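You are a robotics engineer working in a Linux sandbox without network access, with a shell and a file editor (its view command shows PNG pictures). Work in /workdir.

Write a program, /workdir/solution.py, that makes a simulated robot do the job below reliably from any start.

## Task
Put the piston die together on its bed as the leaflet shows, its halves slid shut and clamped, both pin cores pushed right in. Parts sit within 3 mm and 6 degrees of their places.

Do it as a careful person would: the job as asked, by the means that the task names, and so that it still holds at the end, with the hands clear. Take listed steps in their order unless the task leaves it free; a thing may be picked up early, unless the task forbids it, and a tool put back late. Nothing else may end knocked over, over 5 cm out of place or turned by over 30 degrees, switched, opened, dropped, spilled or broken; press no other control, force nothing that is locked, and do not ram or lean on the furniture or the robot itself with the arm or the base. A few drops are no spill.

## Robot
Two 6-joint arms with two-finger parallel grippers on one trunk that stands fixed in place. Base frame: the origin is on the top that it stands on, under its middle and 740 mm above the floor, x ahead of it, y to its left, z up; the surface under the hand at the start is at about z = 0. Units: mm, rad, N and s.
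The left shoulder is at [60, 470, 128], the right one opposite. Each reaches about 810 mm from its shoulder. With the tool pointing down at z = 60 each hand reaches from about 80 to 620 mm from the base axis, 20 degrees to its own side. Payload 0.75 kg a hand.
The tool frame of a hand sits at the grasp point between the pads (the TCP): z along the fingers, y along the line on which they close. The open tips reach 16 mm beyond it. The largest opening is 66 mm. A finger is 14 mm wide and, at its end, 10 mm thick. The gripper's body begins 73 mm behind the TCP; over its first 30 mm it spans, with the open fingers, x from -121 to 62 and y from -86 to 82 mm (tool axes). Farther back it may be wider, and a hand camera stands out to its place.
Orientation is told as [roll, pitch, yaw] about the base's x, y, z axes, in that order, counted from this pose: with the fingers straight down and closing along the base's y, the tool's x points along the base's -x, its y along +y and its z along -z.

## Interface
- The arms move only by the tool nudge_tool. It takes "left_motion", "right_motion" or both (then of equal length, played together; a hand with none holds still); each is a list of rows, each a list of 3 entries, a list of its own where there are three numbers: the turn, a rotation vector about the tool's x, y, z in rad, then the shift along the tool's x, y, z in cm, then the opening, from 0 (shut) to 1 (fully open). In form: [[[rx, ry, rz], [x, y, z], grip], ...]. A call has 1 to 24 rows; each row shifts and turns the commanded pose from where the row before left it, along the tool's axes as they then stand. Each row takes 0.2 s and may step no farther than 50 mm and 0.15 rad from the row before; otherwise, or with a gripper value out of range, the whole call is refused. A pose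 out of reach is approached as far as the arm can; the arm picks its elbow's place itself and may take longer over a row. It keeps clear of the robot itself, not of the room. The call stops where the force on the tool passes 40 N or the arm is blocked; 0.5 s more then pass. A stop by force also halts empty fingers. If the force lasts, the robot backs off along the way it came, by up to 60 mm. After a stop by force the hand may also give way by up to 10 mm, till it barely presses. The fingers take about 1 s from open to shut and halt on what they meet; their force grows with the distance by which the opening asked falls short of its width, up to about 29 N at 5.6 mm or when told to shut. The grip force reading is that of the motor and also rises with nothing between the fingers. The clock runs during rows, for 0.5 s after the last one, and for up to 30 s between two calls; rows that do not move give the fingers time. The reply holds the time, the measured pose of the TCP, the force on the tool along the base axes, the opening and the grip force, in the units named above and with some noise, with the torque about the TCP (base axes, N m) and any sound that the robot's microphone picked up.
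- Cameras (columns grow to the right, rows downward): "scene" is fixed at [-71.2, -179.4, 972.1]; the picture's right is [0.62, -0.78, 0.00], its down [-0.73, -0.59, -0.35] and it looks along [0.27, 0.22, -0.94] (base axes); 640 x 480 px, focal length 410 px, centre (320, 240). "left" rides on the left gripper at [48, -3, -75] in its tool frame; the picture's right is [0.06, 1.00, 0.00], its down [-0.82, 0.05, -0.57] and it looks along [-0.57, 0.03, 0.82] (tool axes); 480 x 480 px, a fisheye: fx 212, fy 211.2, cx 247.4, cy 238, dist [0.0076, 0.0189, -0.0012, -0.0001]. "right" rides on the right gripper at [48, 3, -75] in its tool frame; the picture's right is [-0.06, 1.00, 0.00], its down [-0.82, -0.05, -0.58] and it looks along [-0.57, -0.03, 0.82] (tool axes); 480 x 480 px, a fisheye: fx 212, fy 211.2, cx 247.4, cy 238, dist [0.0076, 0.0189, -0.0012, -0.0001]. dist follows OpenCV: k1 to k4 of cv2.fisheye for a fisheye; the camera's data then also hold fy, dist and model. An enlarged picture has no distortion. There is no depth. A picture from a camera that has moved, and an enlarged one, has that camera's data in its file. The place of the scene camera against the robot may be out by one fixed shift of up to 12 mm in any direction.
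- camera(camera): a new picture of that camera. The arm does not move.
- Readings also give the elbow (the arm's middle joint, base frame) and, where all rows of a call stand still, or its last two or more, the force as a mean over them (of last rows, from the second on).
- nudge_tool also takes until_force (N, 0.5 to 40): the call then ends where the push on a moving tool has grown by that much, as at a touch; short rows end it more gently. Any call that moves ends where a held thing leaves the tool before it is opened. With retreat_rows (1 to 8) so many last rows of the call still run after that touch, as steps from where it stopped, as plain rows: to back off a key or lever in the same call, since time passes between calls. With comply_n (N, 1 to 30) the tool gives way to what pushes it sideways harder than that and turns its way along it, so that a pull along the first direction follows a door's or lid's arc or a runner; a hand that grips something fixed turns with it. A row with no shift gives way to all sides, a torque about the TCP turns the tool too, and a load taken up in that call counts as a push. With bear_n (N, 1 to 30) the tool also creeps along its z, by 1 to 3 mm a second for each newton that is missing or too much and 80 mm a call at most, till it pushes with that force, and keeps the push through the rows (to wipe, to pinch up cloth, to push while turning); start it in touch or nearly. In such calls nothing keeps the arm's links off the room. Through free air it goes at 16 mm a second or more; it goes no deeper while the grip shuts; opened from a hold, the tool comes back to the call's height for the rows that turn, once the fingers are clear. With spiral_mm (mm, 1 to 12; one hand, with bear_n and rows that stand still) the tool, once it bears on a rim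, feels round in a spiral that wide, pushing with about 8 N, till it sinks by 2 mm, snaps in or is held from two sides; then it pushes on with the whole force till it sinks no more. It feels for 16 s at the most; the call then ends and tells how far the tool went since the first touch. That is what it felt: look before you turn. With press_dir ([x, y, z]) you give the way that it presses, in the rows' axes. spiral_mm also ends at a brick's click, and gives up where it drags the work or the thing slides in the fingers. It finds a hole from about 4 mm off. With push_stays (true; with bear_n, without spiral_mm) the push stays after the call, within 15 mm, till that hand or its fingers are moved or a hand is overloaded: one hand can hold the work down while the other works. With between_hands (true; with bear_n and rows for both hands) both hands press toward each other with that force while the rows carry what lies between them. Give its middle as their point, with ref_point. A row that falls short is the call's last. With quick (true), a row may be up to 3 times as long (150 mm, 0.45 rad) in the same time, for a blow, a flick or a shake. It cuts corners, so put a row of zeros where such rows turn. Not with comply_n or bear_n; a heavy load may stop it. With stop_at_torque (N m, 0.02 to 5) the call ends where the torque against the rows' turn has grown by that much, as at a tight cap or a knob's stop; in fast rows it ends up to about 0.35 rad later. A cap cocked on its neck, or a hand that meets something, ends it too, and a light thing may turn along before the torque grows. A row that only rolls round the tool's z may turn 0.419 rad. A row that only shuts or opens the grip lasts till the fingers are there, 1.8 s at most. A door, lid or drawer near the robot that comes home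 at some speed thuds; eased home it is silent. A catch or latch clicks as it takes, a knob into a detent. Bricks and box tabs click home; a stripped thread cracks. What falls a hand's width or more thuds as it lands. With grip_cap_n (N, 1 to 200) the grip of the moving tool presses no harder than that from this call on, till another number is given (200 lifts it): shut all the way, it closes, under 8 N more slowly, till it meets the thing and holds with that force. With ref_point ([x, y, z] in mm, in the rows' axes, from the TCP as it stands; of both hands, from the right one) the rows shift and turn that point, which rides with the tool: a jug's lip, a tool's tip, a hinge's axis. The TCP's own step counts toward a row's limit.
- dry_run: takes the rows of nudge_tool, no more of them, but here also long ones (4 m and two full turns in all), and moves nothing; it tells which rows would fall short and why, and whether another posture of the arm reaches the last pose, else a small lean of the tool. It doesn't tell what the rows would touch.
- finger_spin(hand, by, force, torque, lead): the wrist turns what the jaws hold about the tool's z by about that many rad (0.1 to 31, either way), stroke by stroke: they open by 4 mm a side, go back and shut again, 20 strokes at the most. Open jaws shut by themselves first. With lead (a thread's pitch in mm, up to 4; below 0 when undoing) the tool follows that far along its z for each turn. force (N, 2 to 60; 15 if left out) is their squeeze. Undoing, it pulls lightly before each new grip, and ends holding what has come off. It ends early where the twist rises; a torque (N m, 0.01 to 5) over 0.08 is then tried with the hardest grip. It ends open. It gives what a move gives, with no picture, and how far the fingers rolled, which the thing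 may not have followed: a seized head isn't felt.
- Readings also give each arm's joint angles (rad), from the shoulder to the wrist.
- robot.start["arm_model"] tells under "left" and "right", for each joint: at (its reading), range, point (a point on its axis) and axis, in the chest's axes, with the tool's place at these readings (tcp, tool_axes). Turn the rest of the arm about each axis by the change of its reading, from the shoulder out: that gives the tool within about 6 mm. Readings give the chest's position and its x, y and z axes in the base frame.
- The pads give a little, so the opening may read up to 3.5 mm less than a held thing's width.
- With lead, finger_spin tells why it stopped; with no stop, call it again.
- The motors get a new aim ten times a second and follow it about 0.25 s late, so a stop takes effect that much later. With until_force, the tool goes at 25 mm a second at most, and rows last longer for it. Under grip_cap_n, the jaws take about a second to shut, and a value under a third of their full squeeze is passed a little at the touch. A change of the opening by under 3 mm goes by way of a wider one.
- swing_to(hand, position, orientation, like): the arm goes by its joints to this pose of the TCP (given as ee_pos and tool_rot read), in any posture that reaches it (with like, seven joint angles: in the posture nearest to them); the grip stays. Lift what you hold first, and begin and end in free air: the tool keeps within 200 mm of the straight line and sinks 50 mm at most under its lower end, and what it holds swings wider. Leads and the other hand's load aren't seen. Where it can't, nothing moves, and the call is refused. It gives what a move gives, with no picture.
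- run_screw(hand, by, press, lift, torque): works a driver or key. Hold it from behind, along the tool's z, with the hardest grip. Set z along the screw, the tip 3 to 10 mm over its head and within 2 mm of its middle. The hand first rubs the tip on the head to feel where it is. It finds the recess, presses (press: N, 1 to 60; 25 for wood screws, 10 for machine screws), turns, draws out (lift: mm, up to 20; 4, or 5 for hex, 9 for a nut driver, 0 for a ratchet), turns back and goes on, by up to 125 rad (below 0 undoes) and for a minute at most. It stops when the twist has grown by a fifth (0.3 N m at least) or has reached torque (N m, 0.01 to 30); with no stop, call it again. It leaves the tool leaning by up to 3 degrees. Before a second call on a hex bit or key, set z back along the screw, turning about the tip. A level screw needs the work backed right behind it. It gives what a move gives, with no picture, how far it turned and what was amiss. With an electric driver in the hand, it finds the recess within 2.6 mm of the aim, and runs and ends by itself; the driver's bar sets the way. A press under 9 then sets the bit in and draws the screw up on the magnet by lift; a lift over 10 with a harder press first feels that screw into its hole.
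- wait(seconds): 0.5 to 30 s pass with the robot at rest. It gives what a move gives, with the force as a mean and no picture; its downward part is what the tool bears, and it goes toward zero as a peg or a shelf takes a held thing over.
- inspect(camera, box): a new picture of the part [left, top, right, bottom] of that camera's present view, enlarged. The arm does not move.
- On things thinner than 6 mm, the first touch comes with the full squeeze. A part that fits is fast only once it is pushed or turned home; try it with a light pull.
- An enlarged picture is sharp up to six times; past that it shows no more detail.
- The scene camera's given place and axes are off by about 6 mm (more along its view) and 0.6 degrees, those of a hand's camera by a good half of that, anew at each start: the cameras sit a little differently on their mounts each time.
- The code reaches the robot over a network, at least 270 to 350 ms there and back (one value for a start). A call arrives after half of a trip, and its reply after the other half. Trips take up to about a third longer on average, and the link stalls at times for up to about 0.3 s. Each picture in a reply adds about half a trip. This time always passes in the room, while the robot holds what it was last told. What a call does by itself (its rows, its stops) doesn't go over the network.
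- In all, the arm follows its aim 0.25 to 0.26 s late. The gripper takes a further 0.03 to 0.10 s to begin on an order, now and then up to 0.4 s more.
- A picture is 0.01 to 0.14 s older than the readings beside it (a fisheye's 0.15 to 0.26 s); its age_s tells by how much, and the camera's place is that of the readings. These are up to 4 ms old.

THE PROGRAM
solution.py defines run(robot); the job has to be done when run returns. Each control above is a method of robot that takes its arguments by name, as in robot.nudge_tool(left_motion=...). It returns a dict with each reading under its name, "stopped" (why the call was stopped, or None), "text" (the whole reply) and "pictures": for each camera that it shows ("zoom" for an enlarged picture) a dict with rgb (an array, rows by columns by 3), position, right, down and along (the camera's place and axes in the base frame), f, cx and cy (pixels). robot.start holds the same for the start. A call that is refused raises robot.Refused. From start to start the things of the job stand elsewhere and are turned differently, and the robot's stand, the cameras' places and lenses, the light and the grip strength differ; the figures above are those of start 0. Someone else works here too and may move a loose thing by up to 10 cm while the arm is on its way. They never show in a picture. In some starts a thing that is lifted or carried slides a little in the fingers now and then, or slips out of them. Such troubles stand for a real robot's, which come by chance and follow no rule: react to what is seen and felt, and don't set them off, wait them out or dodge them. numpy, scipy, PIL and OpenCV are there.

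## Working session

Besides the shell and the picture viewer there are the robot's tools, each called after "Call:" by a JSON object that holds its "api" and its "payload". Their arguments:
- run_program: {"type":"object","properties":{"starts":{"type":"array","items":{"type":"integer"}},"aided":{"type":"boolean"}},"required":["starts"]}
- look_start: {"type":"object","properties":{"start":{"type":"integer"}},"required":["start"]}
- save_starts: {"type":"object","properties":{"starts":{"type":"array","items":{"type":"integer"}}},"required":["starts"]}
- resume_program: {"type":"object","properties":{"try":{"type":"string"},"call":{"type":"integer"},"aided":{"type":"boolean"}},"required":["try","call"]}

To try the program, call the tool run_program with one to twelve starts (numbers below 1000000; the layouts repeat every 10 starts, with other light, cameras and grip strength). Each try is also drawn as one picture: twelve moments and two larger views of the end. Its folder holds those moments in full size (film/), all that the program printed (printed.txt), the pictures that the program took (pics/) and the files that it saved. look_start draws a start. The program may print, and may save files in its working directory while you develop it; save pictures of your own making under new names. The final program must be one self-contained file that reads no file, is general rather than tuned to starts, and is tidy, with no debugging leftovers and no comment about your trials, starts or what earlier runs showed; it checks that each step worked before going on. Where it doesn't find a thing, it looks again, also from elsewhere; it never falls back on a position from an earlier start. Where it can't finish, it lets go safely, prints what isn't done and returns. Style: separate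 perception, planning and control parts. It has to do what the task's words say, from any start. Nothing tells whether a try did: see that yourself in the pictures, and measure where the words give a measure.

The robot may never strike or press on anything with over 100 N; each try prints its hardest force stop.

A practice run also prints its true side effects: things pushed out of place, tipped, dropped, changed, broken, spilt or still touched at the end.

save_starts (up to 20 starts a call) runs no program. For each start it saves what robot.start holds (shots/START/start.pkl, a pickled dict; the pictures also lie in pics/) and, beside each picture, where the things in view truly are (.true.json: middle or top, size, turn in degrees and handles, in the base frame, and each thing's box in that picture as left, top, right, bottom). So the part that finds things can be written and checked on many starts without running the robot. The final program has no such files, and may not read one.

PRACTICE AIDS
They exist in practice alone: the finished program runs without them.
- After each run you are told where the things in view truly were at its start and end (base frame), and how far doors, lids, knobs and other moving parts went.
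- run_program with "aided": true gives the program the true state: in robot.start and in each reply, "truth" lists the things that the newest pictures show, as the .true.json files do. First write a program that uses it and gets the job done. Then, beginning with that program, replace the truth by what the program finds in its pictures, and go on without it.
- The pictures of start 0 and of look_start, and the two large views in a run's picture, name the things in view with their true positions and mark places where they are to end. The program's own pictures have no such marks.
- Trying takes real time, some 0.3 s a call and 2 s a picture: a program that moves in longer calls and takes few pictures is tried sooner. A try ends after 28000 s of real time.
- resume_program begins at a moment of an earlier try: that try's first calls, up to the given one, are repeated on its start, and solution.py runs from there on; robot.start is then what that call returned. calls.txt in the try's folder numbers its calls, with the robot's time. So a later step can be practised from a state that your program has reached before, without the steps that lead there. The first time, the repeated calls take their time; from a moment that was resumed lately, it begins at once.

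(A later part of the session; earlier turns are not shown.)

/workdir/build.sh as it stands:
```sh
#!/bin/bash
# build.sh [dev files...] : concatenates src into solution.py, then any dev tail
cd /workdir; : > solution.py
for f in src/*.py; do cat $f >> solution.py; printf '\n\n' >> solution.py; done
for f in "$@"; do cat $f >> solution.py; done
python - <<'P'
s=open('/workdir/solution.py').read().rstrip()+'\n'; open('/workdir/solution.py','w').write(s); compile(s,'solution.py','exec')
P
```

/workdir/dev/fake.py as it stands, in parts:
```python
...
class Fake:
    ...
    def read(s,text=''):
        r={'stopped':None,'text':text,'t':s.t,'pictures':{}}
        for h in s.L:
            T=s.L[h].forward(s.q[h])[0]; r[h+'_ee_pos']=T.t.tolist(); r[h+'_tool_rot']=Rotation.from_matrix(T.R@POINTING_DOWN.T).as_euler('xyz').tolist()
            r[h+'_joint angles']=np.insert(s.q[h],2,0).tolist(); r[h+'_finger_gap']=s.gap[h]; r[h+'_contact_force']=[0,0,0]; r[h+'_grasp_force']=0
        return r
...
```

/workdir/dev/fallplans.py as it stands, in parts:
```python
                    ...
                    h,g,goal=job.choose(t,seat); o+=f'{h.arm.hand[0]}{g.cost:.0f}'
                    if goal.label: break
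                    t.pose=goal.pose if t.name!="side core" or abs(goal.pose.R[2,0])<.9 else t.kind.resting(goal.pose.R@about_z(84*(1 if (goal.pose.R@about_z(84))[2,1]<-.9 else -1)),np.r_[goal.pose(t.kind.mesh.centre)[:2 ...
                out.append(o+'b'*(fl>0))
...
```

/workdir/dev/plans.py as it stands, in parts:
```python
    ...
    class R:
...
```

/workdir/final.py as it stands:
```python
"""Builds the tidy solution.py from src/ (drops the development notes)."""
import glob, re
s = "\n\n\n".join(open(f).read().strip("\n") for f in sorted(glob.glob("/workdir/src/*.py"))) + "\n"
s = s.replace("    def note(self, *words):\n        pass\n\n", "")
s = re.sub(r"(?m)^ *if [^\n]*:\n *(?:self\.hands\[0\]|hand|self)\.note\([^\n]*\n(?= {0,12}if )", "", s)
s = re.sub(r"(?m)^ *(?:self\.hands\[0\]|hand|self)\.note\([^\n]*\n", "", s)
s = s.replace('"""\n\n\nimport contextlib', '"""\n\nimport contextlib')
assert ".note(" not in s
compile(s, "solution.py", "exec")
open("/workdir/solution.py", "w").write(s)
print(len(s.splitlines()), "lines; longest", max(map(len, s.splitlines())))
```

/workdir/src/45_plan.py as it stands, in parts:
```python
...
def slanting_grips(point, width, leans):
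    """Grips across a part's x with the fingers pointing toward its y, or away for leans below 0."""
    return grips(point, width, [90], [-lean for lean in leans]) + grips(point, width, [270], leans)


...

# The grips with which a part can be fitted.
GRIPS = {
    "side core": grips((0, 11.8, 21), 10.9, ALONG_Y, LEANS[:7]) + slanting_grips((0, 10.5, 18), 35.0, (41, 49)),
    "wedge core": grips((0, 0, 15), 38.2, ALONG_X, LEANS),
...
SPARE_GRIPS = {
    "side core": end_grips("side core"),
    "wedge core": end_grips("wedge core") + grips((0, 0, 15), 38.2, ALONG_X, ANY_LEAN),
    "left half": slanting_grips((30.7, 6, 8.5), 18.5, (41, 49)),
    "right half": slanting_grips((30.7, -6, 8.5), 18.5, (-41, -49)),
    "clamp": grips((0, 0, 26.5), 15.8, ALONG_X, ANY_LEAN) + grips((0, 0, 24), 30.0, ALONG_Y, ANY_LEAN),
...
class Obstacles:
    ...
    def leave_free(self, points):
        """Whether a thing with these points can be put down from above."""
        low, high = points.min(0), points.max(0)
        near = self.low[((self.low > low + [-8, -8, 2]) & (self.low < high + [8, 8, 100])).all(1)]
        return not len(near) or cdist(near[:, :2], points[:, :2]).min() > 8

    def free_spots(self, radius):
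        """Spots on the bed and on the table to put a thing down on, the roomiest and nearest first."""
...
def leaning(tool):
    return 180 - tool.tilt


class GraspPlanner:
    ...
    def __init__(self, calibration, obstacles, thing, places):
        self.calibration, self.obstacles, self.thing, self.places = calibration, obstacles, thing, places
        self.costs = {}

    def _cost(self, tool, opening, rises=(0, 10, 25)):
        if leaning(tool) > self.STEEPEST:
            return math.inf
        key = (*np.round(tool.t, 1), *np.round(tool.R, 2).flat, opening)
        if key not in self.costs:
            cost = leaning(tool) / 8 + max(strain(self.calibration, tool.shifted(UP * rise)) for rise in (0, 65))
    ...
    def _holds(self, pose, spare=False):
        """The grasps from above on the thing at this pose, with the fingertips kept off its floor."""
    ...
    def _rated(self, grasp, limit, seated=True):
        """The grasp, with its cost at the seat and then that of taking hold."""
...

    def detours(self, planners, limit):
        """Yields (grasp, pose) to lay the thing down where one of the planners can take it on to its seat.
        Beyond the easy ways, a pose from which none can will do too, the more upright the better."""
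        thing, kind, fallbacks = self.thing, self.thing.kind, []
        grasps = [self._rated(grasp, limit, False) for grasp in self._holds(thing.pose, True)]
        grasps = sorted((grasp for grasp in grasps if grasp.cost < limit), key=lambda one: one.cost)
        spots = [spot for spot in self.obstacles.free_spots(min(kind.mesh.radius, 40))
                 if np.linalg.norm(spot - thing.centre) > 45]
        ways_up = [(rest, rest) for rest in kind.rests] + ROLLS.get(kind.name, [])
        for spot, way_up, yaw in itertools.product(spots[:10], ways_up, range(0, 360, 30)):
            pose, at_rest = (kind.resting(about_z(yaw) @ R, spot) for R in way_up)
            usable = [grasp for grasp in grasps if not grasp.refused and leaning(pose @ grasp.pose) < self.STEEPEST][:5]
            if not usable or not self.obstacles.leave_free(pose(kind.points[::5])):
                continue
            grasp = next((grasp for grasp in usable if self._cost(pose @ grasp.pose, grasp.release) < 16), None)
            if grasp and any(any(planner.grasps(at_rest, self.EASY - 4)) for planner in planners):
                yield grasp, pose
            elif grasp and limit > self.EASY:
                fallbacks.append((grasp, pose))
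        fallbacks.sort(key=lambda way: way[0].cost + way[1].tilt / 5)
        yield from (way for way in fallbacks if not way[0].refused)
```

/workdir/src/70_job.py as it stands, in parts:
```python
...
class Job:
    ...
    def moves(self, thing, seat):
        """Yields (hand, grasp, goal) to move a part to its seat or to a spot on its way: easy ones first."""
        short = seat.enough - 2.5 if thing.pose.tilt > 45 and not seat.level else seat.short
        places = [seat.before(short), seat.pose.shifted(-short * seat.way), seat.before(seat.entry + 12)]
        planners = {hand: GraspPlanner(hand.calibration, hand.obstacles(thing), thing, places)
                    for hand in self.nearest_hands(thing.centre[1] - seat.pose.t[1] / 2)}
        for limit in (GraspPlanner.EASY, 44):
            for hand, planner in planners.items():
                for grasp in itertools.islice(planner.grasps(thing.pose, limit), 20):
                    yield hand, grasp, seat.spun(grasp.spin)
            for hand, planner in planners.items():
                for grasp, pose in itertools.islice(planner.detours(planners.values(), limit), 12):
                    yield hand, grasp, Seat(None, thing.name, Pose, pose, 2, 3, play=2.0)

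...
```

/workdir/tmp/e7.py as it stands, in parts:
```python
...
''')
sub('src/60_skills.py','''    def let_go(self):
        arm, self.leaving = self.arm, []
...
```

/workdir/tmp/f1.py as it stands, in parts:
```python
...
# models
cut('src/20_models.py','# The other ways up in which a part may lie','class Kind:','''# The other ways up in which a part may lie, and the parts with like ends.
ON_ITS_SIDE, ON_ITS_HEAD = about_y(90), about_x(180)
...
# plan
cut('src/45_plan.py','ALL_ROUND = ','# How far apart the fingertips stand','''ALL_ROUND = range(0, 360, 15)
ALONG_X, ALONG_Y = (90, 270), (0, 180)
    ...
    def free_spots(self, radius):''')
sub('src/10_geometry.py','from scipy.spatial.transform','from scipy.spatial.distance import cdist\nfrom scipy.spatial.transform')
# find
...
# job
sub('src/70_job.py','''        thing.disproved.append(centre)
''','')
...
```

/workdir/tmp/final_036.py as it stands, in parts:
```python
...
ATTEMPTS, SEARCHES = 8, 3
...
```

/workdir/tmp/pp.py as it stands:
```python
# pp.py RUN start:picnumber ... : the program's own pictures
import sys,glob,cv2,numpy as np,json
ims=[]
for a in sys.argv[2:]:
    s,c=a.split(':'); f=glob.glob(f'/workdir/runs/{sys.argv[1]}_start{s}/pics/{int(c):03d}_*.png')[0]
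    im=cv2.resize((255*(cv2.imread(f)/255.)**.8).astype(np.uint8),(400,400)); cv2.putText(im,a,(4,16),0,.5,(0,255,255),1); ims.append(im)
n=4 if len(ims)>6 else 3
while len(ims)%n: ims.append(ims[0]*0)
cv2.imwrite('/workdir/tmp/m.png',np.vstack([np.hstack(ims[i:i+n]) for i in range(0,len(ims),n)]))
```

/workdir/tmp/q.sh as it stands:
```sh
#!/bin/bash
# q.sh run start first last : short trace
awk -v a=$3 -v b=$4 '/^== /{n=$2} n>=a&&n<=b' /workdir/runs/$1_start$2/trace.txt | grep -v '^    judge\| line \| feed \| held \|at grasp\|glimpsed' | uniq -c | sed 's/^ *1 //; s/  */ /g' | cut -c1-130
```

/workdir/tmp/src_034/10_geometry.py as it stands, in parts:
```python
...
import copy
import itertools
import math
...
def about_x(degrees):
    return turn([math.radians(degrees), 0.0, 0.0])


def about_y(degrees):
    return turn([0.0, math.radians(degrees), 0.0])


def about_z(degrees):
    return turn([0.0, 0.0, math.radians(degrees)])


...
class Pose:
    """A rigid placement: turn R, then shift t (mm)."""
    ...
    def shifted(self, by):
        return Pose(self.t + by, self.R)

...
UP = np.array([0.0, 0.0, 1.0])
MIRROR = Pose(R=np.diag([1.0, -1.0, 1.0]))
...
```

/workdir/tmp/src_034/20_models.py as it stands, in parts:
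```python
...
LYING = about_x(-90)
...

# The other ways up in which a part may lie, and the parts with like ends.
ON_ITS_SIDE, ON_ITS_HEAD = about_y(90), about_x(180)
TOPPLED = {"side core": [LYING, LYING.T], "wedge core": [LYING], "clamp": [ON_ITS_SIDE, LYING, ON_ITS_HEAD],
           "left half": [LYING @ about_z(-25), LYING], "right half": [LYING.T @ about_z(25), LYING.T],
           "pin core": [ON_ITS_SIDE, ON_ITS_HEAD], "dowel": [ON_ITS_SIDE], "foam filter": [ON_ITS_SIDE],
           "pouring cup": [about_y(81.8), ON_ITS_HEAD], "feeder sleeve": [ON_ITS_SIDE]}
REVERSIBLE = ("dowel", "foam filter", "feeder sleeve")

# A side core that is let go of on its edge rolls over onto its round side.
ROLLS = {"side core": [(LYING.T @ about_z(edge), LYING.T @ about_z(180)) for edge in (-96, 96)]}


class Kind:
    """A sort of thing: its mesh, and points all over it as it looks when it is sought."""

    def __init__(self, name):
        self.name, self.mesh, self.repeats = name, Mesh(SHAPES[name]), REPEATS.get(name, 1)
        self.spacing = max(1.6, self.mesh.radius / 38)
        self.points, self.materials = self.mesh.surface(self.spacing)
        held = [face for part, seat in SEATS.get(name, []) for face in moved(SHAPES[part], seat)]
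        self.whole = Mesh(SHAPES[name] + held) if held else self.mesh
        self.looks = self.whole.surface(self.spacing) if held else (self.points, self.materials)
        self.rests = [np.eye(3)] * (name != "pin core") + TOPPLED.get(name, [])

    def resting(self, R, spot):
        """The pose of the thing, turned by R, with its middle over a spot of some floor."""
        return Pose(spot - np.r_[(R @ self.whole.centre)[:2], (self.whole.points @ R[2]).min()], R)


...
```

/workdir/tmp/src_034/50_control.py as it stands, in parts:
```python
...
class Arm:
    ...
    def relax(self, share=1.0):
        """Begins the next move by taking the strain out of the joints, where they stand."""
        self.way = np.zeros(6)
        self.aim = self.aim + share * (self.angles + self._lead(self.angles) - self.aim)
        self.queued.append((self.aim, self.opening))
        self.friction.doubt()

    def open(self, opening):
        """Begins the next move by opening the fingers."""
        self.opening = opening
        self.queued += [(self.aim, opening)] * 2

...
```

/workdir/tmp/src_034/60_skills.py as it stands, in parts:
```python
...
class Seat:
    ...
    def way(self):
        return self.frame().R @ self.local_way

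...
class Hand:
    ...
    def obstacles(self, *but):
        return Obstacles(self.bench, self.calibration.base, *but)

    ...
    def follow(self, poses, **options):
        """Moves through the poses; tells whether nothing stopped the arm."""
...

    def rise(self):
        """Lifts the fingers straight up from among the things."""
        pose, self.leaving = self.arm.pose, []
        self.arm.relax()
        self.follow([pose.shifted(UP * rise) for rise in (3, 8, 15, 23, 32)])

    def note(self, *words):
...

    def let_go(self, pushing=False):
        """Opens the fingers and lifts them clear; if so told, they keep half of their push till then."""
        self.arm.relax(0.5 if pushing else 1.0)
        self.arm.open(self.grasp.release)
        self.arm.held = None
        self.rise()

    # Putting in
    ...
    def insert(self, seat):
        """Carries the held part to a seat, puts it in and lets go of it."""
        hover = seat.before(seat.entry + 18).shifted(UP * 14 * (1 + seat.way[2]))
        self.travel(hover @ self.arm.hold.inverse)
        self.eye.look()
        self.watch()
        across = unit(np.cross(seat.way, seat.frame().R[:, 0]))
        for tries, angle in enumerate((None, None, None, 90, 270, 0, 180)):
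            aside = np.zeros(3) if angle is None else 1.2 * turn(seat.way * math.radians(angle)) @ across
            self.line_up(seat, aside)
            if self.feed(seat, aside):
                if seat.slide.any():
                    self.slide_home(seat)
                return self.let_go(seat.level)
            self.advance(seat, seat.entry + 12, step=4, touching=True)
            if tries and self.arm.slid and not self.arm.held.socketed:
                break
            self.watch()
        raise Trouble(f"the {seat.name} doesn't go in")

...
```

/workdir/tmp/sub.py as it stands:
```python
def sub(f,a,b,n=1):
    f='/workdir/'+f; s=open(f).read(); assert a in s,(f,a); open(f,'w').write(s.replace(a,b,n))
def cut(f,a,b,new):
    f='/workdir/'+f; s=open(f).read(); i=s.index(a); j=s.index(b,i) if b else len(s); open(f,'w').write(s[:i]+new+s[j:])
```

```bash
cd /workdir/tmp; rm -rf src_036; cp -r ../src src_036; python - <<'P'
from sub import *
cut('src/20_models.py',"# The other ways up in which","class Kind:",'''# The other ways up in which a part may lie, and the parts with like ends.
ON_ITS_SIDE, ON_ITS_HEAD = about_y(90), about_x(180)
HALF_TOPPLED = [LYING @ about_x(-17.5) @ about_z(-19.5), LYING, ON_ITS_HEAD, LYING.T]
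TOPPLED = {"side core": [LYING, LYING.T], "wedge core": [LYING], "clamp": [ON_ITS_SIDE, LYING, ON_ITS_HEAD],
           "left half": HALF_TOPPLED, "right half": [MIRROR.R @ R @ MIRROR.R for R in HALF_TOPPLED],
           "pin core": [ON_ITS_SIDE, ON_ITS_HEAD], "dowel": [ON_ITS_SIDE], "foam filter": [ON_ITS_SIDE],
           "pouring cup": [about_y(81.8), ON_ITS_HEAD], "feeder sleeve": [ON_ITS_SIDE]}
REVERSIBLE = ("dowel", "foam filter", "feeder sleeve")

# How a part may be let go of on an edge, and the way up that it then comes to rest.
ROLLS = {"side core": [(LYING.T @ about_z(edge), LYING.T @ about_z(180)) for edge in (-96, 96)],
         "left half": [(about_x(tilt), np.eye(3)) for tilt in (-18, 18)],
         "right half": [(about_x(tilt), np.eye(3)) for tilt in (18, -18)]}


''')
sub('src/45_plan.py','''

# The grips with which a part can be fitted.''','''

def righting_grips(side):
    """Grips on a half's front block, from the joint's side, and on its boss."""
    return (slanting_grips((30.7, side * 6, 7), 18.5, side * np.r_[41, 49, 57, 64, 72, 90:181:15])
            + slanting_grips((0, side * 42, 20.3), 22.8, side * np.r_[-49, -57, -90]))


# The grips with which a part can be fitted.''')
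sub('src/45_plan.py','''slanting_grips((30.7, 6, 8.5), 18.5, (41, 49))''','righting_grips(1)')
sub('src/45_plan.py','''slanting_grips((30.7, -6, 8.5), 18.5, (-41, -49))''','righting_grips(-1)')
cut('src/45_plan.py',"    def detours(self",None,'''    def _lay_downs(self, source, limit):
        """Yields (grasp, pose, the pose that it then rests in) to lay the thing down in the open."""
        kind = self.thing.kind
        grasps = [self._rated(grasp, limit, False) for grasp in self._holds(source, True)]
        grasps = sorted((grasp for grasp in grasps if grasp.cost < limit), key=lambda one: one.cost)
        spots = [spot for spot in self.spots if np.linalg.norm(spot - source(kind.mesh.centre)) > 45]
        for spot, way_up in itertools.product(spots[:10], [(R, R) for R in kind.rests] + ROLLS.get(kind.name, [])):
            usable = [grasp for grasp in grasps if leaning(Pose(R=way_up[0]) @ grasp.pose) < self.STEEPEST]
            for yaw in range(0, 360 * bool(usable), 30):
                pose, at_rest = (kind.resting(about_z(yaw) @ R, spot) for R in way_up)
                if self.obstacles.leave_free(pose(kind.points[::5])):
                    fitting = (grasp for grasp in [grasp for grasp in usable if not grasp.refused][:5]
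                               if self._cost(pose @ grasp.pose, grasp.release) < 16)
                    yield from ((grasp, pose, at_rest) for grasp in itertools.islice(fitting, 1))

    def detours(self, source, planners, limit):
        """Yields (grasp, pose) to lay the thing down where one of the planners can take it on to its seat.
        Beyond the easy ways, a pose that needs further detours will do too, the more upright the better."""
        longer = []
        for grasp, pose, at_rest in self._lay_downs(source, limit):
            if any(any(planner.grasps(at_rest, self.EASY - 4)) for planner in planners):
                yield grasp, pose
            elif limit > self.EASY:
                longer.append((grasp, pose, at_rest))
        longer.sort(key=lambda way: way[0].cost + way[2].tilt / 5)
        proven = (way for way in longer[:40]
                  if any(any(planner.detours(way[2], planners, self.EASY)) for planner in planners))
        yield from (way[:2] for way in itertools.chain(proven, longer) if not way[0].refused)
''')
sub('src/45_plan.py','''        self.costs = {}

''','''        self.costs = {}

    @functools.cached_property
    def spots(self):
        return self.obstacles.free_spots(min(self.thing.kind.mesh.radius, 40))

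''')
sub('src/10_geometry.py','import itertools','import functools\nimport itertools')
sub('src/70_job.py','planner.detours(planners.values(), limit)','planner.detours(thing.pose, planners.values(), limit)')
# retreat along the fingers after laying a thing down
sub('src/60_skills.py','''    def rise(self):
        """Lifts the fingers straight up from among the things."""
        pose, self.leaving = self.arm.pose, []
        self.arm.relax()
        self.follow([pose.shifted(UP * rise) for rise in (3, 8, 15, 23, 32)])
''','''    def rise(self, way=UP):
        """Lifts the fingers from among the things."""
        pose, self.leaving = self.arm.pose, []
        self.arm.relax()
        self.follow([pose.shifted(way * rise) for rise in (3, 8, 15, 23, 32)])
''')
sub('src/60_skills.py','''    def let_go(self, pushing=False):''','''    def let_go(self, pushing=False, way=UP):''')
sub('src/60_skills.py','''        self.arm.held = None
        self.rise()
''','''        self.arm.held = None
        self.rise(way)
''')
sub('src/60_skills.py','''return self.let_go(seat.level)''','''return self.let_go(seat.level, UP if seat.label else -self.arm.pose.R[:, 2])''')
sub('dev/fallplans.py','''t.pose=goal.pose if t.name!="side core"''','''t.pose=t.kind.resting(about_z(goal.pose.yaw),np.r_[goal.pose(t.kind.mesh.centre)[:2],goal.pose(t.kind.mesh.points)[:,2].min()]) if "half" in t.name and goal.pose.tilt<30 else goal.pose if t.name!="side core"''')
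sub('dev/fallplans.py',"if goal.label: break","o+='' if goal.label else f'/{goal.pose.tilt:.0f}'\n                    if goal.label: break")
P
cd ..; OMP_NUM_THREADS=1 python - <<'P'
exec(open('/workdir/dev/env.py').read())
for n in ('left half','right half'): print([(-R[2]).round(2) for R in TOPPLED[n]])
for g,w in SPARE_GRIPS['left half'][::3]: print(g.R[:,2],g.R[:,0],w)
P
(OMP_NUM_THREADS=1 timeout 500 python dev/fallplans.py 0 4 3 > tmp/a.txt 2>&1 & OMP_NUM_THREADS=1 timeout 500 python dev/fallplans.py 8 4 4 > tmp/b.txt 2>&1; wait); cat tmp/a.txt tmp/b.txt
```

```text
[array([-0.32,  0.9 ,  0.3 ]), array([ 0.,  1., -0.]), array([-0., -0.,  1.]), array([-0., -1., -0.])]
[array([-0.32, -0.9 ,  0.3 ]), array([-0., -1., -0.]), array([-0.,  0.,  1.]), array([-0.,  1., -0.])]
[ 0.    0.66 -0.75] [-0.   -0.75 -0.66] 18.5
[ 0.    0.9  -0.44] [-0.   -0.44 -0.9 ] 18.5
[0.   0.97 0.26] [ 0.    0.26 -0.97] 18.5
[0.   0.5  0.87] [ 0.    0.87 -0.5 ] 18.5
[ 0.    0.66 -0.75] [0.   0.75 0.66] 18.5
[ 0.    0.9  -0.44] [0.   0.44 0.9 ] 18.5
[0.   0.97 0.26] [-0.   -0.26  0.97] 18.5
[0.   0.5  0.87] [-0.   -0.87  0.5 ] 18.5
[-0.   -0.75 -0.66] [-0.   -0.66  0.75] 22.8
[-0.   -0.75 -0.66] [ 0.    0.66 -0.75] 22.8
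3 left half 0 l8/18>l10 l7/18>l10 l7/18>l4b r9/18>l4b 66s
3 left half 1 l5/18>l10 l5/18>l10 l8/0>l4b l5/18>l4 45s
3 left half 2 l8/90>l7/0>l4 l5/107>l11/18>l10b l7/90>l6/18>l10 l7/90>l5/18>l10b 127s
3 left half 3 l7/0>l4 l6/18>l4 l7/0>l4 l6/18>l10 64s
4 right half 0 r7/18>r4 r4/90>l7/0>r4 r7/18>r4 r7/18>r4 75s
4 right half 1 r7/0>r4 r7/0>r4 r7/0>r4 r7/0>r4 28s
4 right half 2 r7/90>l7/0>r4 r7/90>l7/0>r4 r5/107>r7/18>r4 r2/180>r7/90>r10/0>r4 308s
4 right half 3 r9/0>r4 r6/18>r4 r7/0>r4 r6/18>r10 17s
```

```bash
cd /workdir; cat > dev/opts.py <<'P'
DROPS=(3,4); SKIP=[n for n in range(16) if n not in DROPS]; GO_ON=True; ATTEMPTS=5; SEARCHES=1
P
./build.sh dev/log.py dev/trace.py
```

```text
(no output)
```

Call:
{"api": "run_program", "payload": {"starts": [70,73,74,78,79,71]}}

```text
start 70: the program ran to its end; ended at 544 s after 148 calls; force stops 0; side effects: none; picture: runs/039_start70/film.png
truly, at the start (base frame, mm): side core middle [275.0, 421.0, 28.0], turned 90.0 degrees; side core middle [275.0, 319.0, 28.0], turned -90.0 degrees; wedge core middle [275.0, 370.0, 28.0], turned -90.0 degrees; left die half middle [235.0, 186.0, 24.0], turned -103.0 degrees; die clamp middle [69.0, 140.0, 17.0], turned -73.0 degrees; pin core middle [170.0, 336.0, 15.0], turned 0.0 degrees; dowel middle [206.0, -335.0, 19.0], turned -90.0 degrees; right die half middle [268.0, -101.0, 24.0], turned -106.0 degrees; die clamp middle [108.0, 283.0, 17.0], turned -94.0 degrees; pin core middle [170.0, -236.0, 15.0], turned 180.0 degrees; dowel middle [254.0, -335.0, 19.0], turned -90.0 degrees; ring insert middle [32.0, 334.0, 5.0], turned -81.0 degrees; crown die middle [368.0, -226.0, 12.0], turned -96.0 degrees; feeder sleeve middle [9.0, -105.0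, 18.0], turned -66.0 degrees; foam filter middle [8.0, -162.0, 9.0], turned -98.0 degrees; pouring cup middle [41.0, -274.0, 20.0], turned -121.0 degrees
truly, at the end (base frame, mm): side core middle [275.0, 421.0, 28.0], turned 90.0 degrees; side core middle [275.0, 319.0, 28.0], turned -90.0 degrees; wedge core middle [275.0, 370.0, 28.0], turned -90.0 degrees; left die half middle [197.0, 72.0, 46.0], turned -90.0 degrees; die clamp middle [69.0, 140.0, 17.0], turned -73.0 degrees; pin core middle [170.0, 336.0, 15.0], turned 0.0 degrees; dowel middle [206.0, -335.0, 19.0], turned -90.0 degrees; right die half middle [268.0, -71.0, 24.0], turned 89.0 degrees; die clamp middle [108.0, 283.0, 17.0], turned -94.0 degrees; pin core middle [170.0, -236.0, 15.0], turned 180.0 degrees; dowel middle [254.0, -335.0, 19.0], turned -90.0 degrees; ring insert middle [32.0, 334.0, 5.0], turned -81.0 degrees; crown die middle [368.0, -226.0, 12.0], turned -96.0 degrees; feeder sleeve middle [9.0, -105.0, 18.0], turned -66.0 degrees; foam filter middle [8.0, -162.0, 9.0], turned -98.0 degrees; pouring cup middle [41.0, -274.0, 20.0], turned -121.0 degrees
3d:ok129 4d:FAIL363

start 73: the program ran to its end; ended at 731 s after 186 calls; force stops 1, the hardest at 40 N; side effects: none; picture: runs/039_start73/film.png
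truly, at the start (base frame, mm): side core middle [275.0, 421.0, 28.0], turned 90.0 degrees; side core middle [275.0, 319.0, 28.0], turned -90.0 degrees; wedge core middle [275.0, 370.0, 28.0], turned -90.0 degrees; left die half middle [300.0, 192.0, 24.0], turned -117.0 degrees; die clamp middle [183.0, 204.0, 17.0], turned -98.0 degrees; pin core middle [170.0, 336.0, 15.0], turned 0.0 degrees; dowel middle [206.0, -335.0, 19.0], turned -90.0 degrees; right die half middle [219.0, -113.0, 24.0], turned -57.0 degrees; die clamp middle [1.0, 219.0, 17.0], turned -116.0 degrees; pin core middle [170.0, -236.0, 15.0], turned 180.0 degrees; dowel middle [254.0, -335.0, 19.0], turned -90.0 degrees; ring insert middle [121.0, 260.0, 5.0], turned -54.0 degrees; crown die middle [340.0, -249.0, 12.0], turned -66.0 degrees; feeder sleeve middle [49.0, -140.0, 18.0], turned -63.0 degrees; foam filter middle [99.0, -180.0, 9.0], turned -80.0 degrees; pouring cup middle [92.0, -257.0, 20.0], turned -66.0 degrees
truly, at the end (base frame, mm): side core middle [275.0, 421.0, 28.0], turned 90.0 degrees; side core middle [275.0, 318.0, 28.0], turned -90.0 degrees; wedge core middle [275.0, 370.0, 28.0], turned -90.0 degrees; left die half middle [362.0, 14.0, 19.0], turned -70.0 degrees; die clamp middle [183.0, 204.0, 17.0], turned -98.0 degrees; pin core middle [170.0, 336.0, 15.0], turned 0.0 degrees; dowel middle [206.0, -335.0, 19.0], turned -90.0 degrees; right die half middle [251.0, -79.0, 28.0], turned -80.0 degrees; die clamp middle [1.0, 219.0, 17.0], turned -116.0 degrees; pin core middle [170.0, -236.0, 15.0], turned 180.0 degrees; dowel middle [254.0, -335.0, 19.0], turned -90.0 degrees; ring insert middle [121.0, 260.0, 5.0], turned -54.0 degrees; crown die middle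 [340.0, -249.0, 12.0], turned -66.0 degrees; feeder sleeve middle [49.0, -140.0, 18.0], turned -63.0 degrees; foam filter middle [99.0, -180.0, 9.0], turned -80.0 degrees; pouring cup middle [92.0, -257.0, 20.0], turned -66.0 degrees
3d:FAIL366 4d:FAIL314

start 74: the program ran to its end; ended at 675 s after 166 calls; force stops 0; side effects: none; picture: runs/039_start74/film.png
truly, at the start (base frame, mm): side core middle [275.0, 421.0, 28.0], turned 90.0 degrees; side core middle [275.0, 319.0, 28.0], turned -90.0 degrees; wedge core middle [275.0, 370.0, 28.0], turned -90.0 degrees; left die half middle [184.0, 198.0, 24.0], turned -86.0 degrees; die clamp middle [132.0, 258.0, 17.0], turned -57.0 degrees; pin core middle [170.0, 336.0, 15.0], turned 0.0 degrees; dowel middle [206.0, -335.0, 19.0], turned -90.0 degrees; right die half middle [240.0, -150.0, 24.0], turned -82.0 degrees; die clamp middle [71.0, 179.0, 17.0], turned -84.0 degrees; pin core middle [170.0, -236.0, 15.0], turned 180.0 degrees; dowel middle [254.0, -335.0, 19.0], turned -90.0 degrees; ring insert middle [45.0, 342.0, 5.0], turned -74.0 degrees; crown die middle [346.0, -245.0, 12.0], turned -113.0 degrees; feeder sleeve middle [78.0, -85.0, 18.0], turned -119.0 degrees; foam filter middle [64.0, -156.0, 9.0], turned -86.0 degrees; pouring cup middle [17.0, -271.0, 20.0], turned -117.0 degrees
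truly, at the end (base frame, mm): side core middle [275.0, 421.0, 28.0], turned 90.0 degrees; side core middle [275.0, 319.0, 28.0], turned -90.0 degrees; wedge core middle [275.0, 370.0, 28.0], turned -90.0 degrees; left die half middle [197.0, 72.0, 46.0], turned -89.0 degrees; die clamp middle [126.0, 255.0, 17.0], turned -37.0 degrees; pin core middle [171.0, 344.0, 15.0], turned -174.0 degrees; dowel middle [206.0, -335.0, 19.0], turned -90.0 degrees; right die half middle [139.0, -74.0, 20.0], turned 22.0 degrees; die clamp middle [71.0, 179.0, 17.0], turned -84.0 degrees; pin core middle [172.0, -291.0, 10.0], turned -40.0 degrees; dowel middle [254.0, -335.0, 19.0], turned -90.0 degrees; ring insert middle [45.0, 342.0, 5.0], turned -74.0 degrees; crown die middle [349.0, -247.0, 12.0], turned -112.0 degrees; feeder sleeve middle [77.0, -87.0, 18.0], turned -119.0 degrees; foam filter middle [64.0, -156.0, 9.0], turned -86.0 degrees; pouring cup middle [17.0, -271.0, 20.0], turned -117.0 degrees
3d:ok216 4d:FAIL404

start 78: the program ran to its end; ended at 795 s after 178 calls; force stops 0; side effects: none; picture: runs/039_start78/film.png
truly, at the start (base frame, mm): side core middle [275.0, 321.0, 28.0], turned 90.0 degrees; side core middle [275.0, 219.0, 28.0], turned -90.0 degrees; wedge core middle [275.0, 270.0, 28.0], turned -90.0 degrees; left die half middle [294.0, 112.0, 24.0], turned -114.0 degrees; die clamp middle [153.0, 97.0, 17.0], turned -103.0 degrees; pin core middle [170.0, 236.0, 15.0], turned 0.0 degrees; dowel middle [206.0, -435.0, 19.0], turned -90.0 degrees; right die half middle [307.0, -226.0, 24.0], turned -85.0 degrees; die clamp middle [66.0, 196.0, 17.0], turned -78.0 degrees; pin core middle [170.0, -336.0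, 15.0], turned 180.0 degrees; dowel middle [254.0, -435.0, 19.0], turned -90.0 degrees; ring insert middle [54.0, 287.0, 5.0], turned -64.0 degrees; crown die middle [268.0, -312.0, 12.0], turned -89.0 degrees; feeder sleeve middle [116.0, -161.0, 18.0], turned -113.0 degrees; foam filter middle [-1.0, -204.0, 9.0], turned -109.0 degrees; pouring cup middle [159.0, -253.0, 20.0], turned -99.0 degrees
truly, at the end (base frame, mm): side core middle [275.0, 321.0, 28.0], turned 90.0 degrees; side core middle [275.0, 219.0, 28.0], turned -90.0 degrees; wedge core middle [275.0, 270.0, 28.0], turned -90.0 degrees; left die half middle [262.0, 104.0, 22.0], turned -160.0 degrees; die clamp middle [153.0, 97.0, 17.0], turned -103.0 degrees; pin core middle [170.0, 236.0, 15.0], turned 0.0 degrees; dowel middle [206.0, -435.0, 19.0], turned -90.0 degrees; right die half middle [331.0, -137.0, 19.0], turned 163.0 degrees; die clamp middle [66.0, 196.0, 17.0], turned -78.0 degrees; pin core middle [170.0, -336.0, 15.0], turned 180.0 degrees; dowel middle [254.0, -435.0, 19.0], turned -90.0 degrees; ring insert middle [54.0, 287.0, 5.0], turned -64.0 degrees; crown die middle [268.0, -312.0, 12.0], turned -89.0 degrees; feeder sleeve middle [116.0, -161.0, 18.0], turned -113.0 degrees; foam filter middle [-1.0, -204.0, 9.0], turned -109.0 degrees; pouring cup middle [159.0, -253.0, 20.0], turned -99.0 degrees
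3d:FAIL320 4d:FAIL422

start 79: the program ran to its end; ended at 485 s after 159 calls; force stops 0; side effects: none; picture: runs/039_start79/film.png
truly, at the start (base frame, mm): side core middle [275.0, 371.0, 28.0], turned 90.0 degrees; side core middle [275.0, 269.0, 28.0], turned -90.0 degrees; wedge core middle [275.0, 320.0, 28.0], turned -90.0 degrees; left die half middle [181.0, 186.0, 24.0], turned -81.0 degrees; die clamp middle [11.0, 130.0, 17.0], turned -71.0 degrees; pin core middle [170.0, 286.0, 15.0], turned 0.0 degrees; dowel middle [206.0, -385.0, 19.0], turned -90.0 degrees; right die half middle [211.0, -169.0, 24.0], turned -81.0 degrees; die clamp middle [89.0, 276.0, 17.0], turned -67.0 degrees; pin core middle [170.0, -286.0, 15.0], turned 180.0 degrees; dowel middle [254.0, -385.0, 19.0], turned -90.0 degrees; ring insert middle [14.0, 276.0, 5.0], turned -119.0 degrees; crown die middle [316.0, -291.0, 12.0], turned -115.0 degrees; feeder sleeve middle [70.0, -37.0, 18.0], turned -101.0 degrees; foam filter middle [75.0, -228.0, 9.0], turned -90.0 degrees; pouring cup middle [11.0, -238.0, 20.0], turned -77.0 degrees
truly, at the end (base frame, mm): side core middle [275.0, 371.0, 28.0], turned 90.0 degrees; side core middle [275.0, 269.0, 28.0], turned -90.0 degrees; wedge core middle [275.0, 320.0, 28.0], turned -90.0 degrees; left die half middle [173.0, 198.0, 19.0], turned 158.0 degrees; die clamp middle [11.0, 130.0, 17.0], turned -71.0 degrees; dowel middle [206.0, -385.0, 19.0], turned -90.0 degrees; right die half middle [211.0, -169.0, 24.0], turned -81.0 degrees; die clamp middle [88.0, 278.0, 17.0], turned -69.0 degrees; pin core middle [170.0, -286.0, 15.0], turned 180.0 degrees; dowel middle [254.0, -385.0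, 19.0], turned -90.0 degrees; ring insert middle [14.0, 276.0, 5.0], turned -119.0 degrees; crown die middle [316.0, -291.0, 12.0], turned -115.0 degrees; feeder sleeve middle [70.0, -37.0, 18.0], turned -101.0 degrees; foam filter middle [75.0, -228.0, 9.0], turned -90.0 degrees; pouring cup middle [11.0, -238.0, 20.0], turned -77.0 degrees; leaflet middle [504.0, 91.0, 133.0], turned -97.0 degrees
3d:FAIL407 4d:FAIL26

start 71: the program ran to its end; ended at 546 s after 147 calls; force stops 0; side effects: none; picture: runs/039_start71/film.png
truly, at the start (base frame, mm): side core middle [275.0, 371.0, 28.0], turned 90.0 degrees; side core middle [275.0, 269.0, 28.0], turned -90.0 degrees; wedge core middle [275.0, 320.0, 28.0], turned -90.0 degrees; left die half middle [304.0, 185.0, 24.0], turned -96.0 degrees; die clamp middle [52.0, 81.0, 17.0], turned -101.0 degrees; pin core middle [170.0, 286.0, 15.0], turned 0.0 degrees; dowel middle [206.0, -385.0, 19.0], turned -90.0 degrees; right die half middle [333.0, -164.0, 24.0], turned -102.0 degrees; die clamp middle [-8.0, 141.0, 17.0], turned -90.0 degrees; pin core middle [170.0, -286.0, 15.0], turned 180.0 degrees; dowel middle [254.0, -385.0, 19.0], turned -90.0 degrees; ring insert middle [103.0, 224.0, 5.0], turned -122.0 degrees; crown die middle [355.0, -307.0, 12.0], turned -54.0 degrees; feeder sleeve middle [26.0, -114.0, 18.0], turned -111.0 degrees; foam filter middle [130.0, -162.0, 9.0], turned -69.0 degrees; pouring cup middle [14.0, -309.0, 20.0], turned -88.0 degrees
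truly, at the end (base frame, mm): side core middle [275.0, 371.0, 28.0], turned 90.0 degrees; side core middle [275.0, 269.0, 28.0], turned -90.0 degrees; wedge core middle [275.0, 320.0, 28.0], turned -90.0 degrees; left die half middle [301.0, 196.0, 24.0], turned 81.0 degrees; die clamp middle [52.0, 81.0, 17.0], turned -101.0 degrees; pin core middle [170.0, 286.0, 15.0], turned 0.0 degrees; dowel middle [206.0, -385.0, 19.0], turned -90.0 degrees; right die half middle [197.0, -22.0, 46.0], turned -91.0 degrees; die clamp middle [-8.0, 141.0, 17.0], turned -90.0 degrees; pin core middle [170.0, -286.0, 15.0], turned 180.0 degrees; dowel middle [254.0, -385.0, 19.0], turned -90.0 degrees; ring insert middle [103.0, 224.0, 5.0], turned -122.0 degrees; crown die middle [355.0, -307.0, 12.0], turned -54.0 degrees; feeder sleeve middle [26.0, -114.0, 18.0], turned -111.0 degrees; foam filter middle [130.0, -162.0, 9.0], turned -69.0 degrees; pouring cup middle [14.0, -309.0, 20.0], turned -88.0 degrees
3d:FAIL337 4d:ok157
```

```bash
cd /workdir; for s in 70 71 73 74 78 79; do echo "#### $s"; tmp/q.sh 039 $s 3 4 | grep -v -E "slid|done|^ ?\[[0-9]+\] !! stopped in row.*held thing|^Not done|^end|The die"| cut -c1-100; done
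```

```text
#### 70
== 3 left half at call 16 t=46 wall=127 cpu=38
 [17] grasp left 2.91 11.50 0.02 0.00 left half
 [25] DROP left half [223.64 186.24 70.63]
left half: the left half slipped out of the fingers
 [35] found left half [221. 164.29 -0.5 ] 0.45 -13.38
 [36] grasp left 2.97 11.50 0.45 0.00 left half
== 4 right half at call 54 t=175 wall=301 cpu=77
 [56] grasp right 2.92 11.50 0.11 0.00 right half
 [64] DROP right half [260.32 -92.46 112.19]
right half: the right half slipped out of the fingers
 [74] found right half [ 242.94 -200.16 48.59] 179.32 -161.61
 [75] grasp right 7.10 18.50 45.13 45.00 [ 273. -126.1 44. 90. ]
 [83] look failed
right half: the right half slipped out of the fingers
 [92] found right half [253.53 -83.42 50.62] 106.99 1.34
 [93] grasp right 7.33 18.50 47.02 46.00 [ 273. -121.69 11.14 18. ]
right half: the right half slipped out of the fingers
 [113] found right half [ 212.51 -109.77 50.36] 106.58 50.90
 [114] grasp right 7.28 18.50 46.61 46.00 [ 273. -121.69 11.14 18. ]
right half: the right half slipped out of the fingers
 [134] found right half [282.37 -99.45 51.06] 107.02 47.28
 [135] grasp right 7.32 18.50 46.96 46.00 [ 273. -121.69 11.14 18. ]
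right half: the right half slipped out of the fingers
#### 71
== 3 left half at call 16 t=46 wall=117 cpu=37
 [17] grasp left 2.91 11.50 0.03 0.00 left half
 [24] look failed
 [25] DROP left half [245.45 130.15 94.23]
left half: the left half slipped out of the fingers
 [35] found left half [261.11 258.8 5.48] 95.63 -3.48
 [36] grasp left 16.27 22.80 46.63 49.00 [373. 128. 0. 0.]
left half: the left half slipped out of the fingers
 [52] found left half [259.28 261.95 6.3 ] 96.30 3.82
 [53] grasp left 6.37 22.80 39.30 39.00 [373. 136.46 0. 18. ]
left half: the left half slipped out of the fingers
 [69] found left half [285.69 175.31 47.81] 179.50 -66.23
 [70] grasp left 7.14 18.50 45.47 45.00 [374.2 173.21 44. 90. ]
left half: the left half slipped out of the fingers
 [86] found left half [295.8 192.59 47.75] 179.96 133.78
 [87] grasp left 7.08 18.50 44.99 45.00 [374.2 173.21 44. 90. ]
 [94] look failed
left half: the left half slipped out of the fingers
== 4 right half at call 96 t=383 wall=755 cpu=239
 [98] grasp right 2.91 11.50 0.03 0.00 right half
 [105] look failed
 [106] DROP right half [ 271.88 -123.32 88.23]
right half: the right half slipped out of the fingers
 [116] found right half [ 278.83 -112.21 -0.23] 0.45 26.50
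 [117] grasp right 2.97 11.50 0.45 0.00 right half
right half: the right half isn't where it was
 [127] found right half [ 276.54 -191.91 -0.1 ] 0.09 28.42
 [128] grasp right 2.92 11.50 0.09 0.00 right half
 [135] look failed
#### 73
== 3 left half at call 16 t=46 wall=122 cpu=39
 [17] grasp left 2.91 11.50 0.04 0.00 left half
 [25] DROP left half [271.33 152.11 90.59]
left half: the left half slipped out of the fingers
 [35] found left half [288.36 207.32 50.13] 106.89 -32.69
 [36] grasp left 7.30 18.50 46.74 46.00 [362.9 231.02 11.14 18. ]
left half: the left half slipped out of the fingers
 [52] found left half [319.99 256.97 50.21] 107.09 -112.51
 [53] grasp left 3.80 18.50 18.77 15.00 [ 347. -101.1 44. 90. ]
left half: the left half slipped out of the fingers
 [69] found left half [350.71 -12.35 49.2 ] 106.91 -152.21
 [70] grasp right 10.57 18.50 25.42 0.00 [ 383.21 -139.2 44. 90. ]
 [78] !! stopped in row 13 (right hand): the force on the tool passed its limit at 40 N (the reading
left half: the left half slipped out of the fingers
 [86] found left half [341.91 -28.93 50.5 ] 106.73 -152.58
 [87] grasp right 14.22 18.50 46.67 46.00 [298. 171.69 11.14 18. ]
left half: the left half slipped out of the fingers
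== 4 right half at call 98 t=411 wall=815 cpu=269
 [99] grasp right 2.92 11.50 0.12 0.00 right half
 [108] DROP right half [212.18 -57.5 90.76]
right half: the right half slipped out of the fingers
 [118] found right half [213.19 -85.92 50.43] 106.83 34.62
 [119] grasp right 7.30 18.50 46.76 46.00 [ 273. -121.69 11.14 18. ]
right half: the right half slipped out of the fingers
 [138] found right half [ 234.57 -133.21 50.35] 106.46 17.67
 [139] grasp right 7.25 18.50 46.38 46.00 [ 281.69 -137. 11.14 18. ]
right half: the right half slipped out of the fingers
 [155] found right half [ 170.81 -147.05 48.34] 179.76 109.91
 [156] grasp right 7.08 18.50 44.96 45.00 [ 259.31 -122.8 44. 90. ]
 [163] look failed
right half: the right half slipped out of the fingers
 [172] found right half [275.49 -93.18 0.44] 61.92 13.67
 [173] grasp right 3.07 22.80 12.92 49.00 [ 273. -128. 0. 0.]
 [183] look failed
right half: the right half slipped out of the fingers
#### 74
== 3 left half at call 16 t=46 wall=111 cpu=39
 [17] grasp left 2.92 11.50 0.09 0.00 left half
 [25] DROP left half [180.73 198.83 93.15]
left half: the left half slipped out of the fingers
 [35] found left half [159.21 268.33 51.17] 108.14 -58.31
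 [36] grasp left 7.27 18.50 46.49 46.00 [413.31 413. 11.14 18. ]
left half: the left half slipped out of the fingers
 [53] found left half [158.44 211.26 0.11] 0.20 -70.19
 [54] grasp left 2.93 11.50 0.20 0.00 left half
 [61] look failed
== 4 right half at call 73 t=262 wall=426 cpu=126
 [75] grasp right 2.92 11.50 0.11 0.00 right half
 [82] look failed
 [83] DROP right half [ 243.7 -140.01 113.8 ]
right half: the right half slipped out of the fingers
 [99] found right half [ 271.31 -258.49 52.43] 173.89 -138.56
 [100] grasp right 7.01 18.50 44.48 45.00 [ 273. -126.1 44. 90. ]
right half: the right half slipped out of the fingers
 [116] found right half [ 234.82 -117.9 49.9 ] 106.80 28.64
 [117] grasp right 7.31 18.50 46.85 46.00 [234.59 206.98 11.14 18. ]
right half: the right half slipped out of the fingers
 [134] found right half [210.35 194.47 44.67] 90.59 102.19
 [135] grasp left 7.83 18.50 41.64 49.00 [ 238. -137. 0. 0.]
right half: the right half slipped out of the fingers
 [151] found right half [232.22 -79.18 62.91] 166.49 -41.19
 [152] grasp right 6.18 18.50 37.82 44.77 [ 264.91 -134.75 50.64 107.5 ]
right half: the right half slipped out of the fingers
#### 78
== 3 left half at call 16 t=47 wall=131 cpu=38
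 [17] grasp left 2.91 11.50 0.01 0.00 left half
left half: the left half isn't where it was
 [23] found left half [288.76 149.07 -0.02] 0.06 -23.11
 [24] grasp left 2.92 11.50 0.06 0.00 left half
 [32] DROP left half [236.26 93.78 95.05]
left half: the left half slipped out of the fingers
 [42] found left half [263.67 184.63 47.7 ] 179.66 3.98
 [43] grasp left 8.01 18.50 45.34 45.00 [335.69 152.2 44. 90. ]
left half: the left half slipped out of the fingers
 [61] found left half [255.83 170.51 47.72] 179.49 -17.08
 [62] grasp left 7.27 18.50 45.51 45.00 [335.69 152.2 44. 90. ]
left half: the left half slipped out of the fingers
 [80] found left half [250.1 158.24 47.86] 179.93 25.99
 [81] grasp left 7.07 18.50 44.93 45.00 [335.69 152.2 44. 90. ]
left half: the left half slipped out of the fingers
== 4 right half at call 91 t=368 wall=734 cpu=230
 [93] grasp right 2.97 11.50 0.52 0.00 right half
 [101] look failed
 [102] DROP right half [ 242.75 -151.14 92.16]
right half: the right half slipped out of the fingers
 [112] found right half [ 232.37 -168.47 49.99] 106.29 7.32
 [115] grasp right 3.79 18.50 18.70 15.00 [322. 101.1 44. 90. ]
right half: the right half slipped out of the fingers
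 [131] found right half [ 232.95 -170.58 50.34] 107.02 6.60
 [134] grasp right 3.80 18.50 18.75 15.00 [322. 101.1 44. 90. ]
right half: the right half slipped out of the fingers
 [150] found right half [ 233.92 -165.41 47.63] 98.77 7.51
 [151] grasp right 7.31 18.50 46.84 39.00 [ 357.1 -168.98 11.14 18. ]
right half: the right half slipped out of the fingers
 [167] found right half [ 332.3 -110.87 44.39] 89.80 4.66
 [168] grasp right 6.55 18.50 40.80 49.00 [ 360.26 -174.45 0. 0. ]
right half: the right half slipped out of the fingers
#### 79
== 3 left half at call 16 t=47 wall=124 cpu=38
 [17] grasp left 2.91 11.50 0.04 0.00 left half
 [24] look failed
 [25] DROP left half [174.34 188.67 69.71]
left half: the left half slipped out of the fingers
 [35] found left half [159.6 218.91 46.72] 95.71 -17.87
 [36] grasp left 6.38 18.50 39.13 46.00 [ 84.59 193.02 11.14 18. ]
left half: the left half slipped out of the fingers
 [52] found left half [ 87.9 161.19 49.99] 106.78 -55.44
 [53] grasp left 7.30 18.50 46.80 46.00 [198. 146.69 11.14 18. ]
left half: the left half slipped out of the fingers
 [72] found left half [178.02 115.68 50.37] 107.12 -15.10
 [75] grasp left 3.81 18.50 18.81 15.00 [198. 151.1 44. 90. ]
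left half: the left half slipped out of the fingers
 [91] found left half [180.53 115.56 50.51] 106.80 -12.87
 [92] grasp left 9.55 18.50 46.79 46.00 [198. 146.69 11.14 18. ]
 [109] !! None None left hand out of reach, approached as far as the arm can: row 1 (row 1: joint 5 
left half: the left half met something on its way
 [110] !! None None left hand out of reach, approached as far as the arm can: row 1 (row 1: joint 5 
 [116] !! None None left hand out of reach, approached as far as the arm can: row 1 (row 1: joint 5 
 [117] !! None None left hand out of reach, approached as far as the arm can: row 1 (row 1: joint 5 
== 4 right half at call 117 t=454 wall=867 cpu=256
 [118] !! None None left hand out of reach, approached as far as the arm can: row 1 (row 1: joint 5 
right half: the arm was stopped on its way
 [124] !! None None left hand out of reach, approached as far as the arm can: row 1 (row 1: joint 5 
 [125] !! None None left hand out of reach, approached as far as the arm can: row 1 (row 1: joint 5 
right half: the arm was stopped on its way
 [131] !! None None left hand out of reach, approached as far as the arm can: row 1 (row 1: joint 5 
 [132] !! None None left hand out of reach, approached as far as the arm can: row 1 (row 1: joint 5 
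right half: the arm was stopped on its way
 [138] !! None None left hand out of reach, approached as far as the arm can: row 1 (row 1: joint 5 
 [139] !! None None left hand out of reach, approached as far as the arm can: row 1 (row 1: joint 5 
right half: the arm was stopped on its way
 [145] !! None None left hand out of reach, approached as far as the arm can: row 1 (row 1: joint 5 
 [146] !! None None left hand out of reach, approached as far as the arm can: row 1 (row 1: joint 5 
right half: the arm was stopped on its way
 [152] !! None None left hand out of reach, approached as far as the arm can: row 1 (row 1: joint 5 
 [153] !! None None left hand out of reach, approached as far as the arm can: row 1 (row 1: joint 5 
parking: the arm was stopped on its way
 [159] !! None None left hand out of reach, approached as far as the arm can: row 1 (row 1: joint 5 
```

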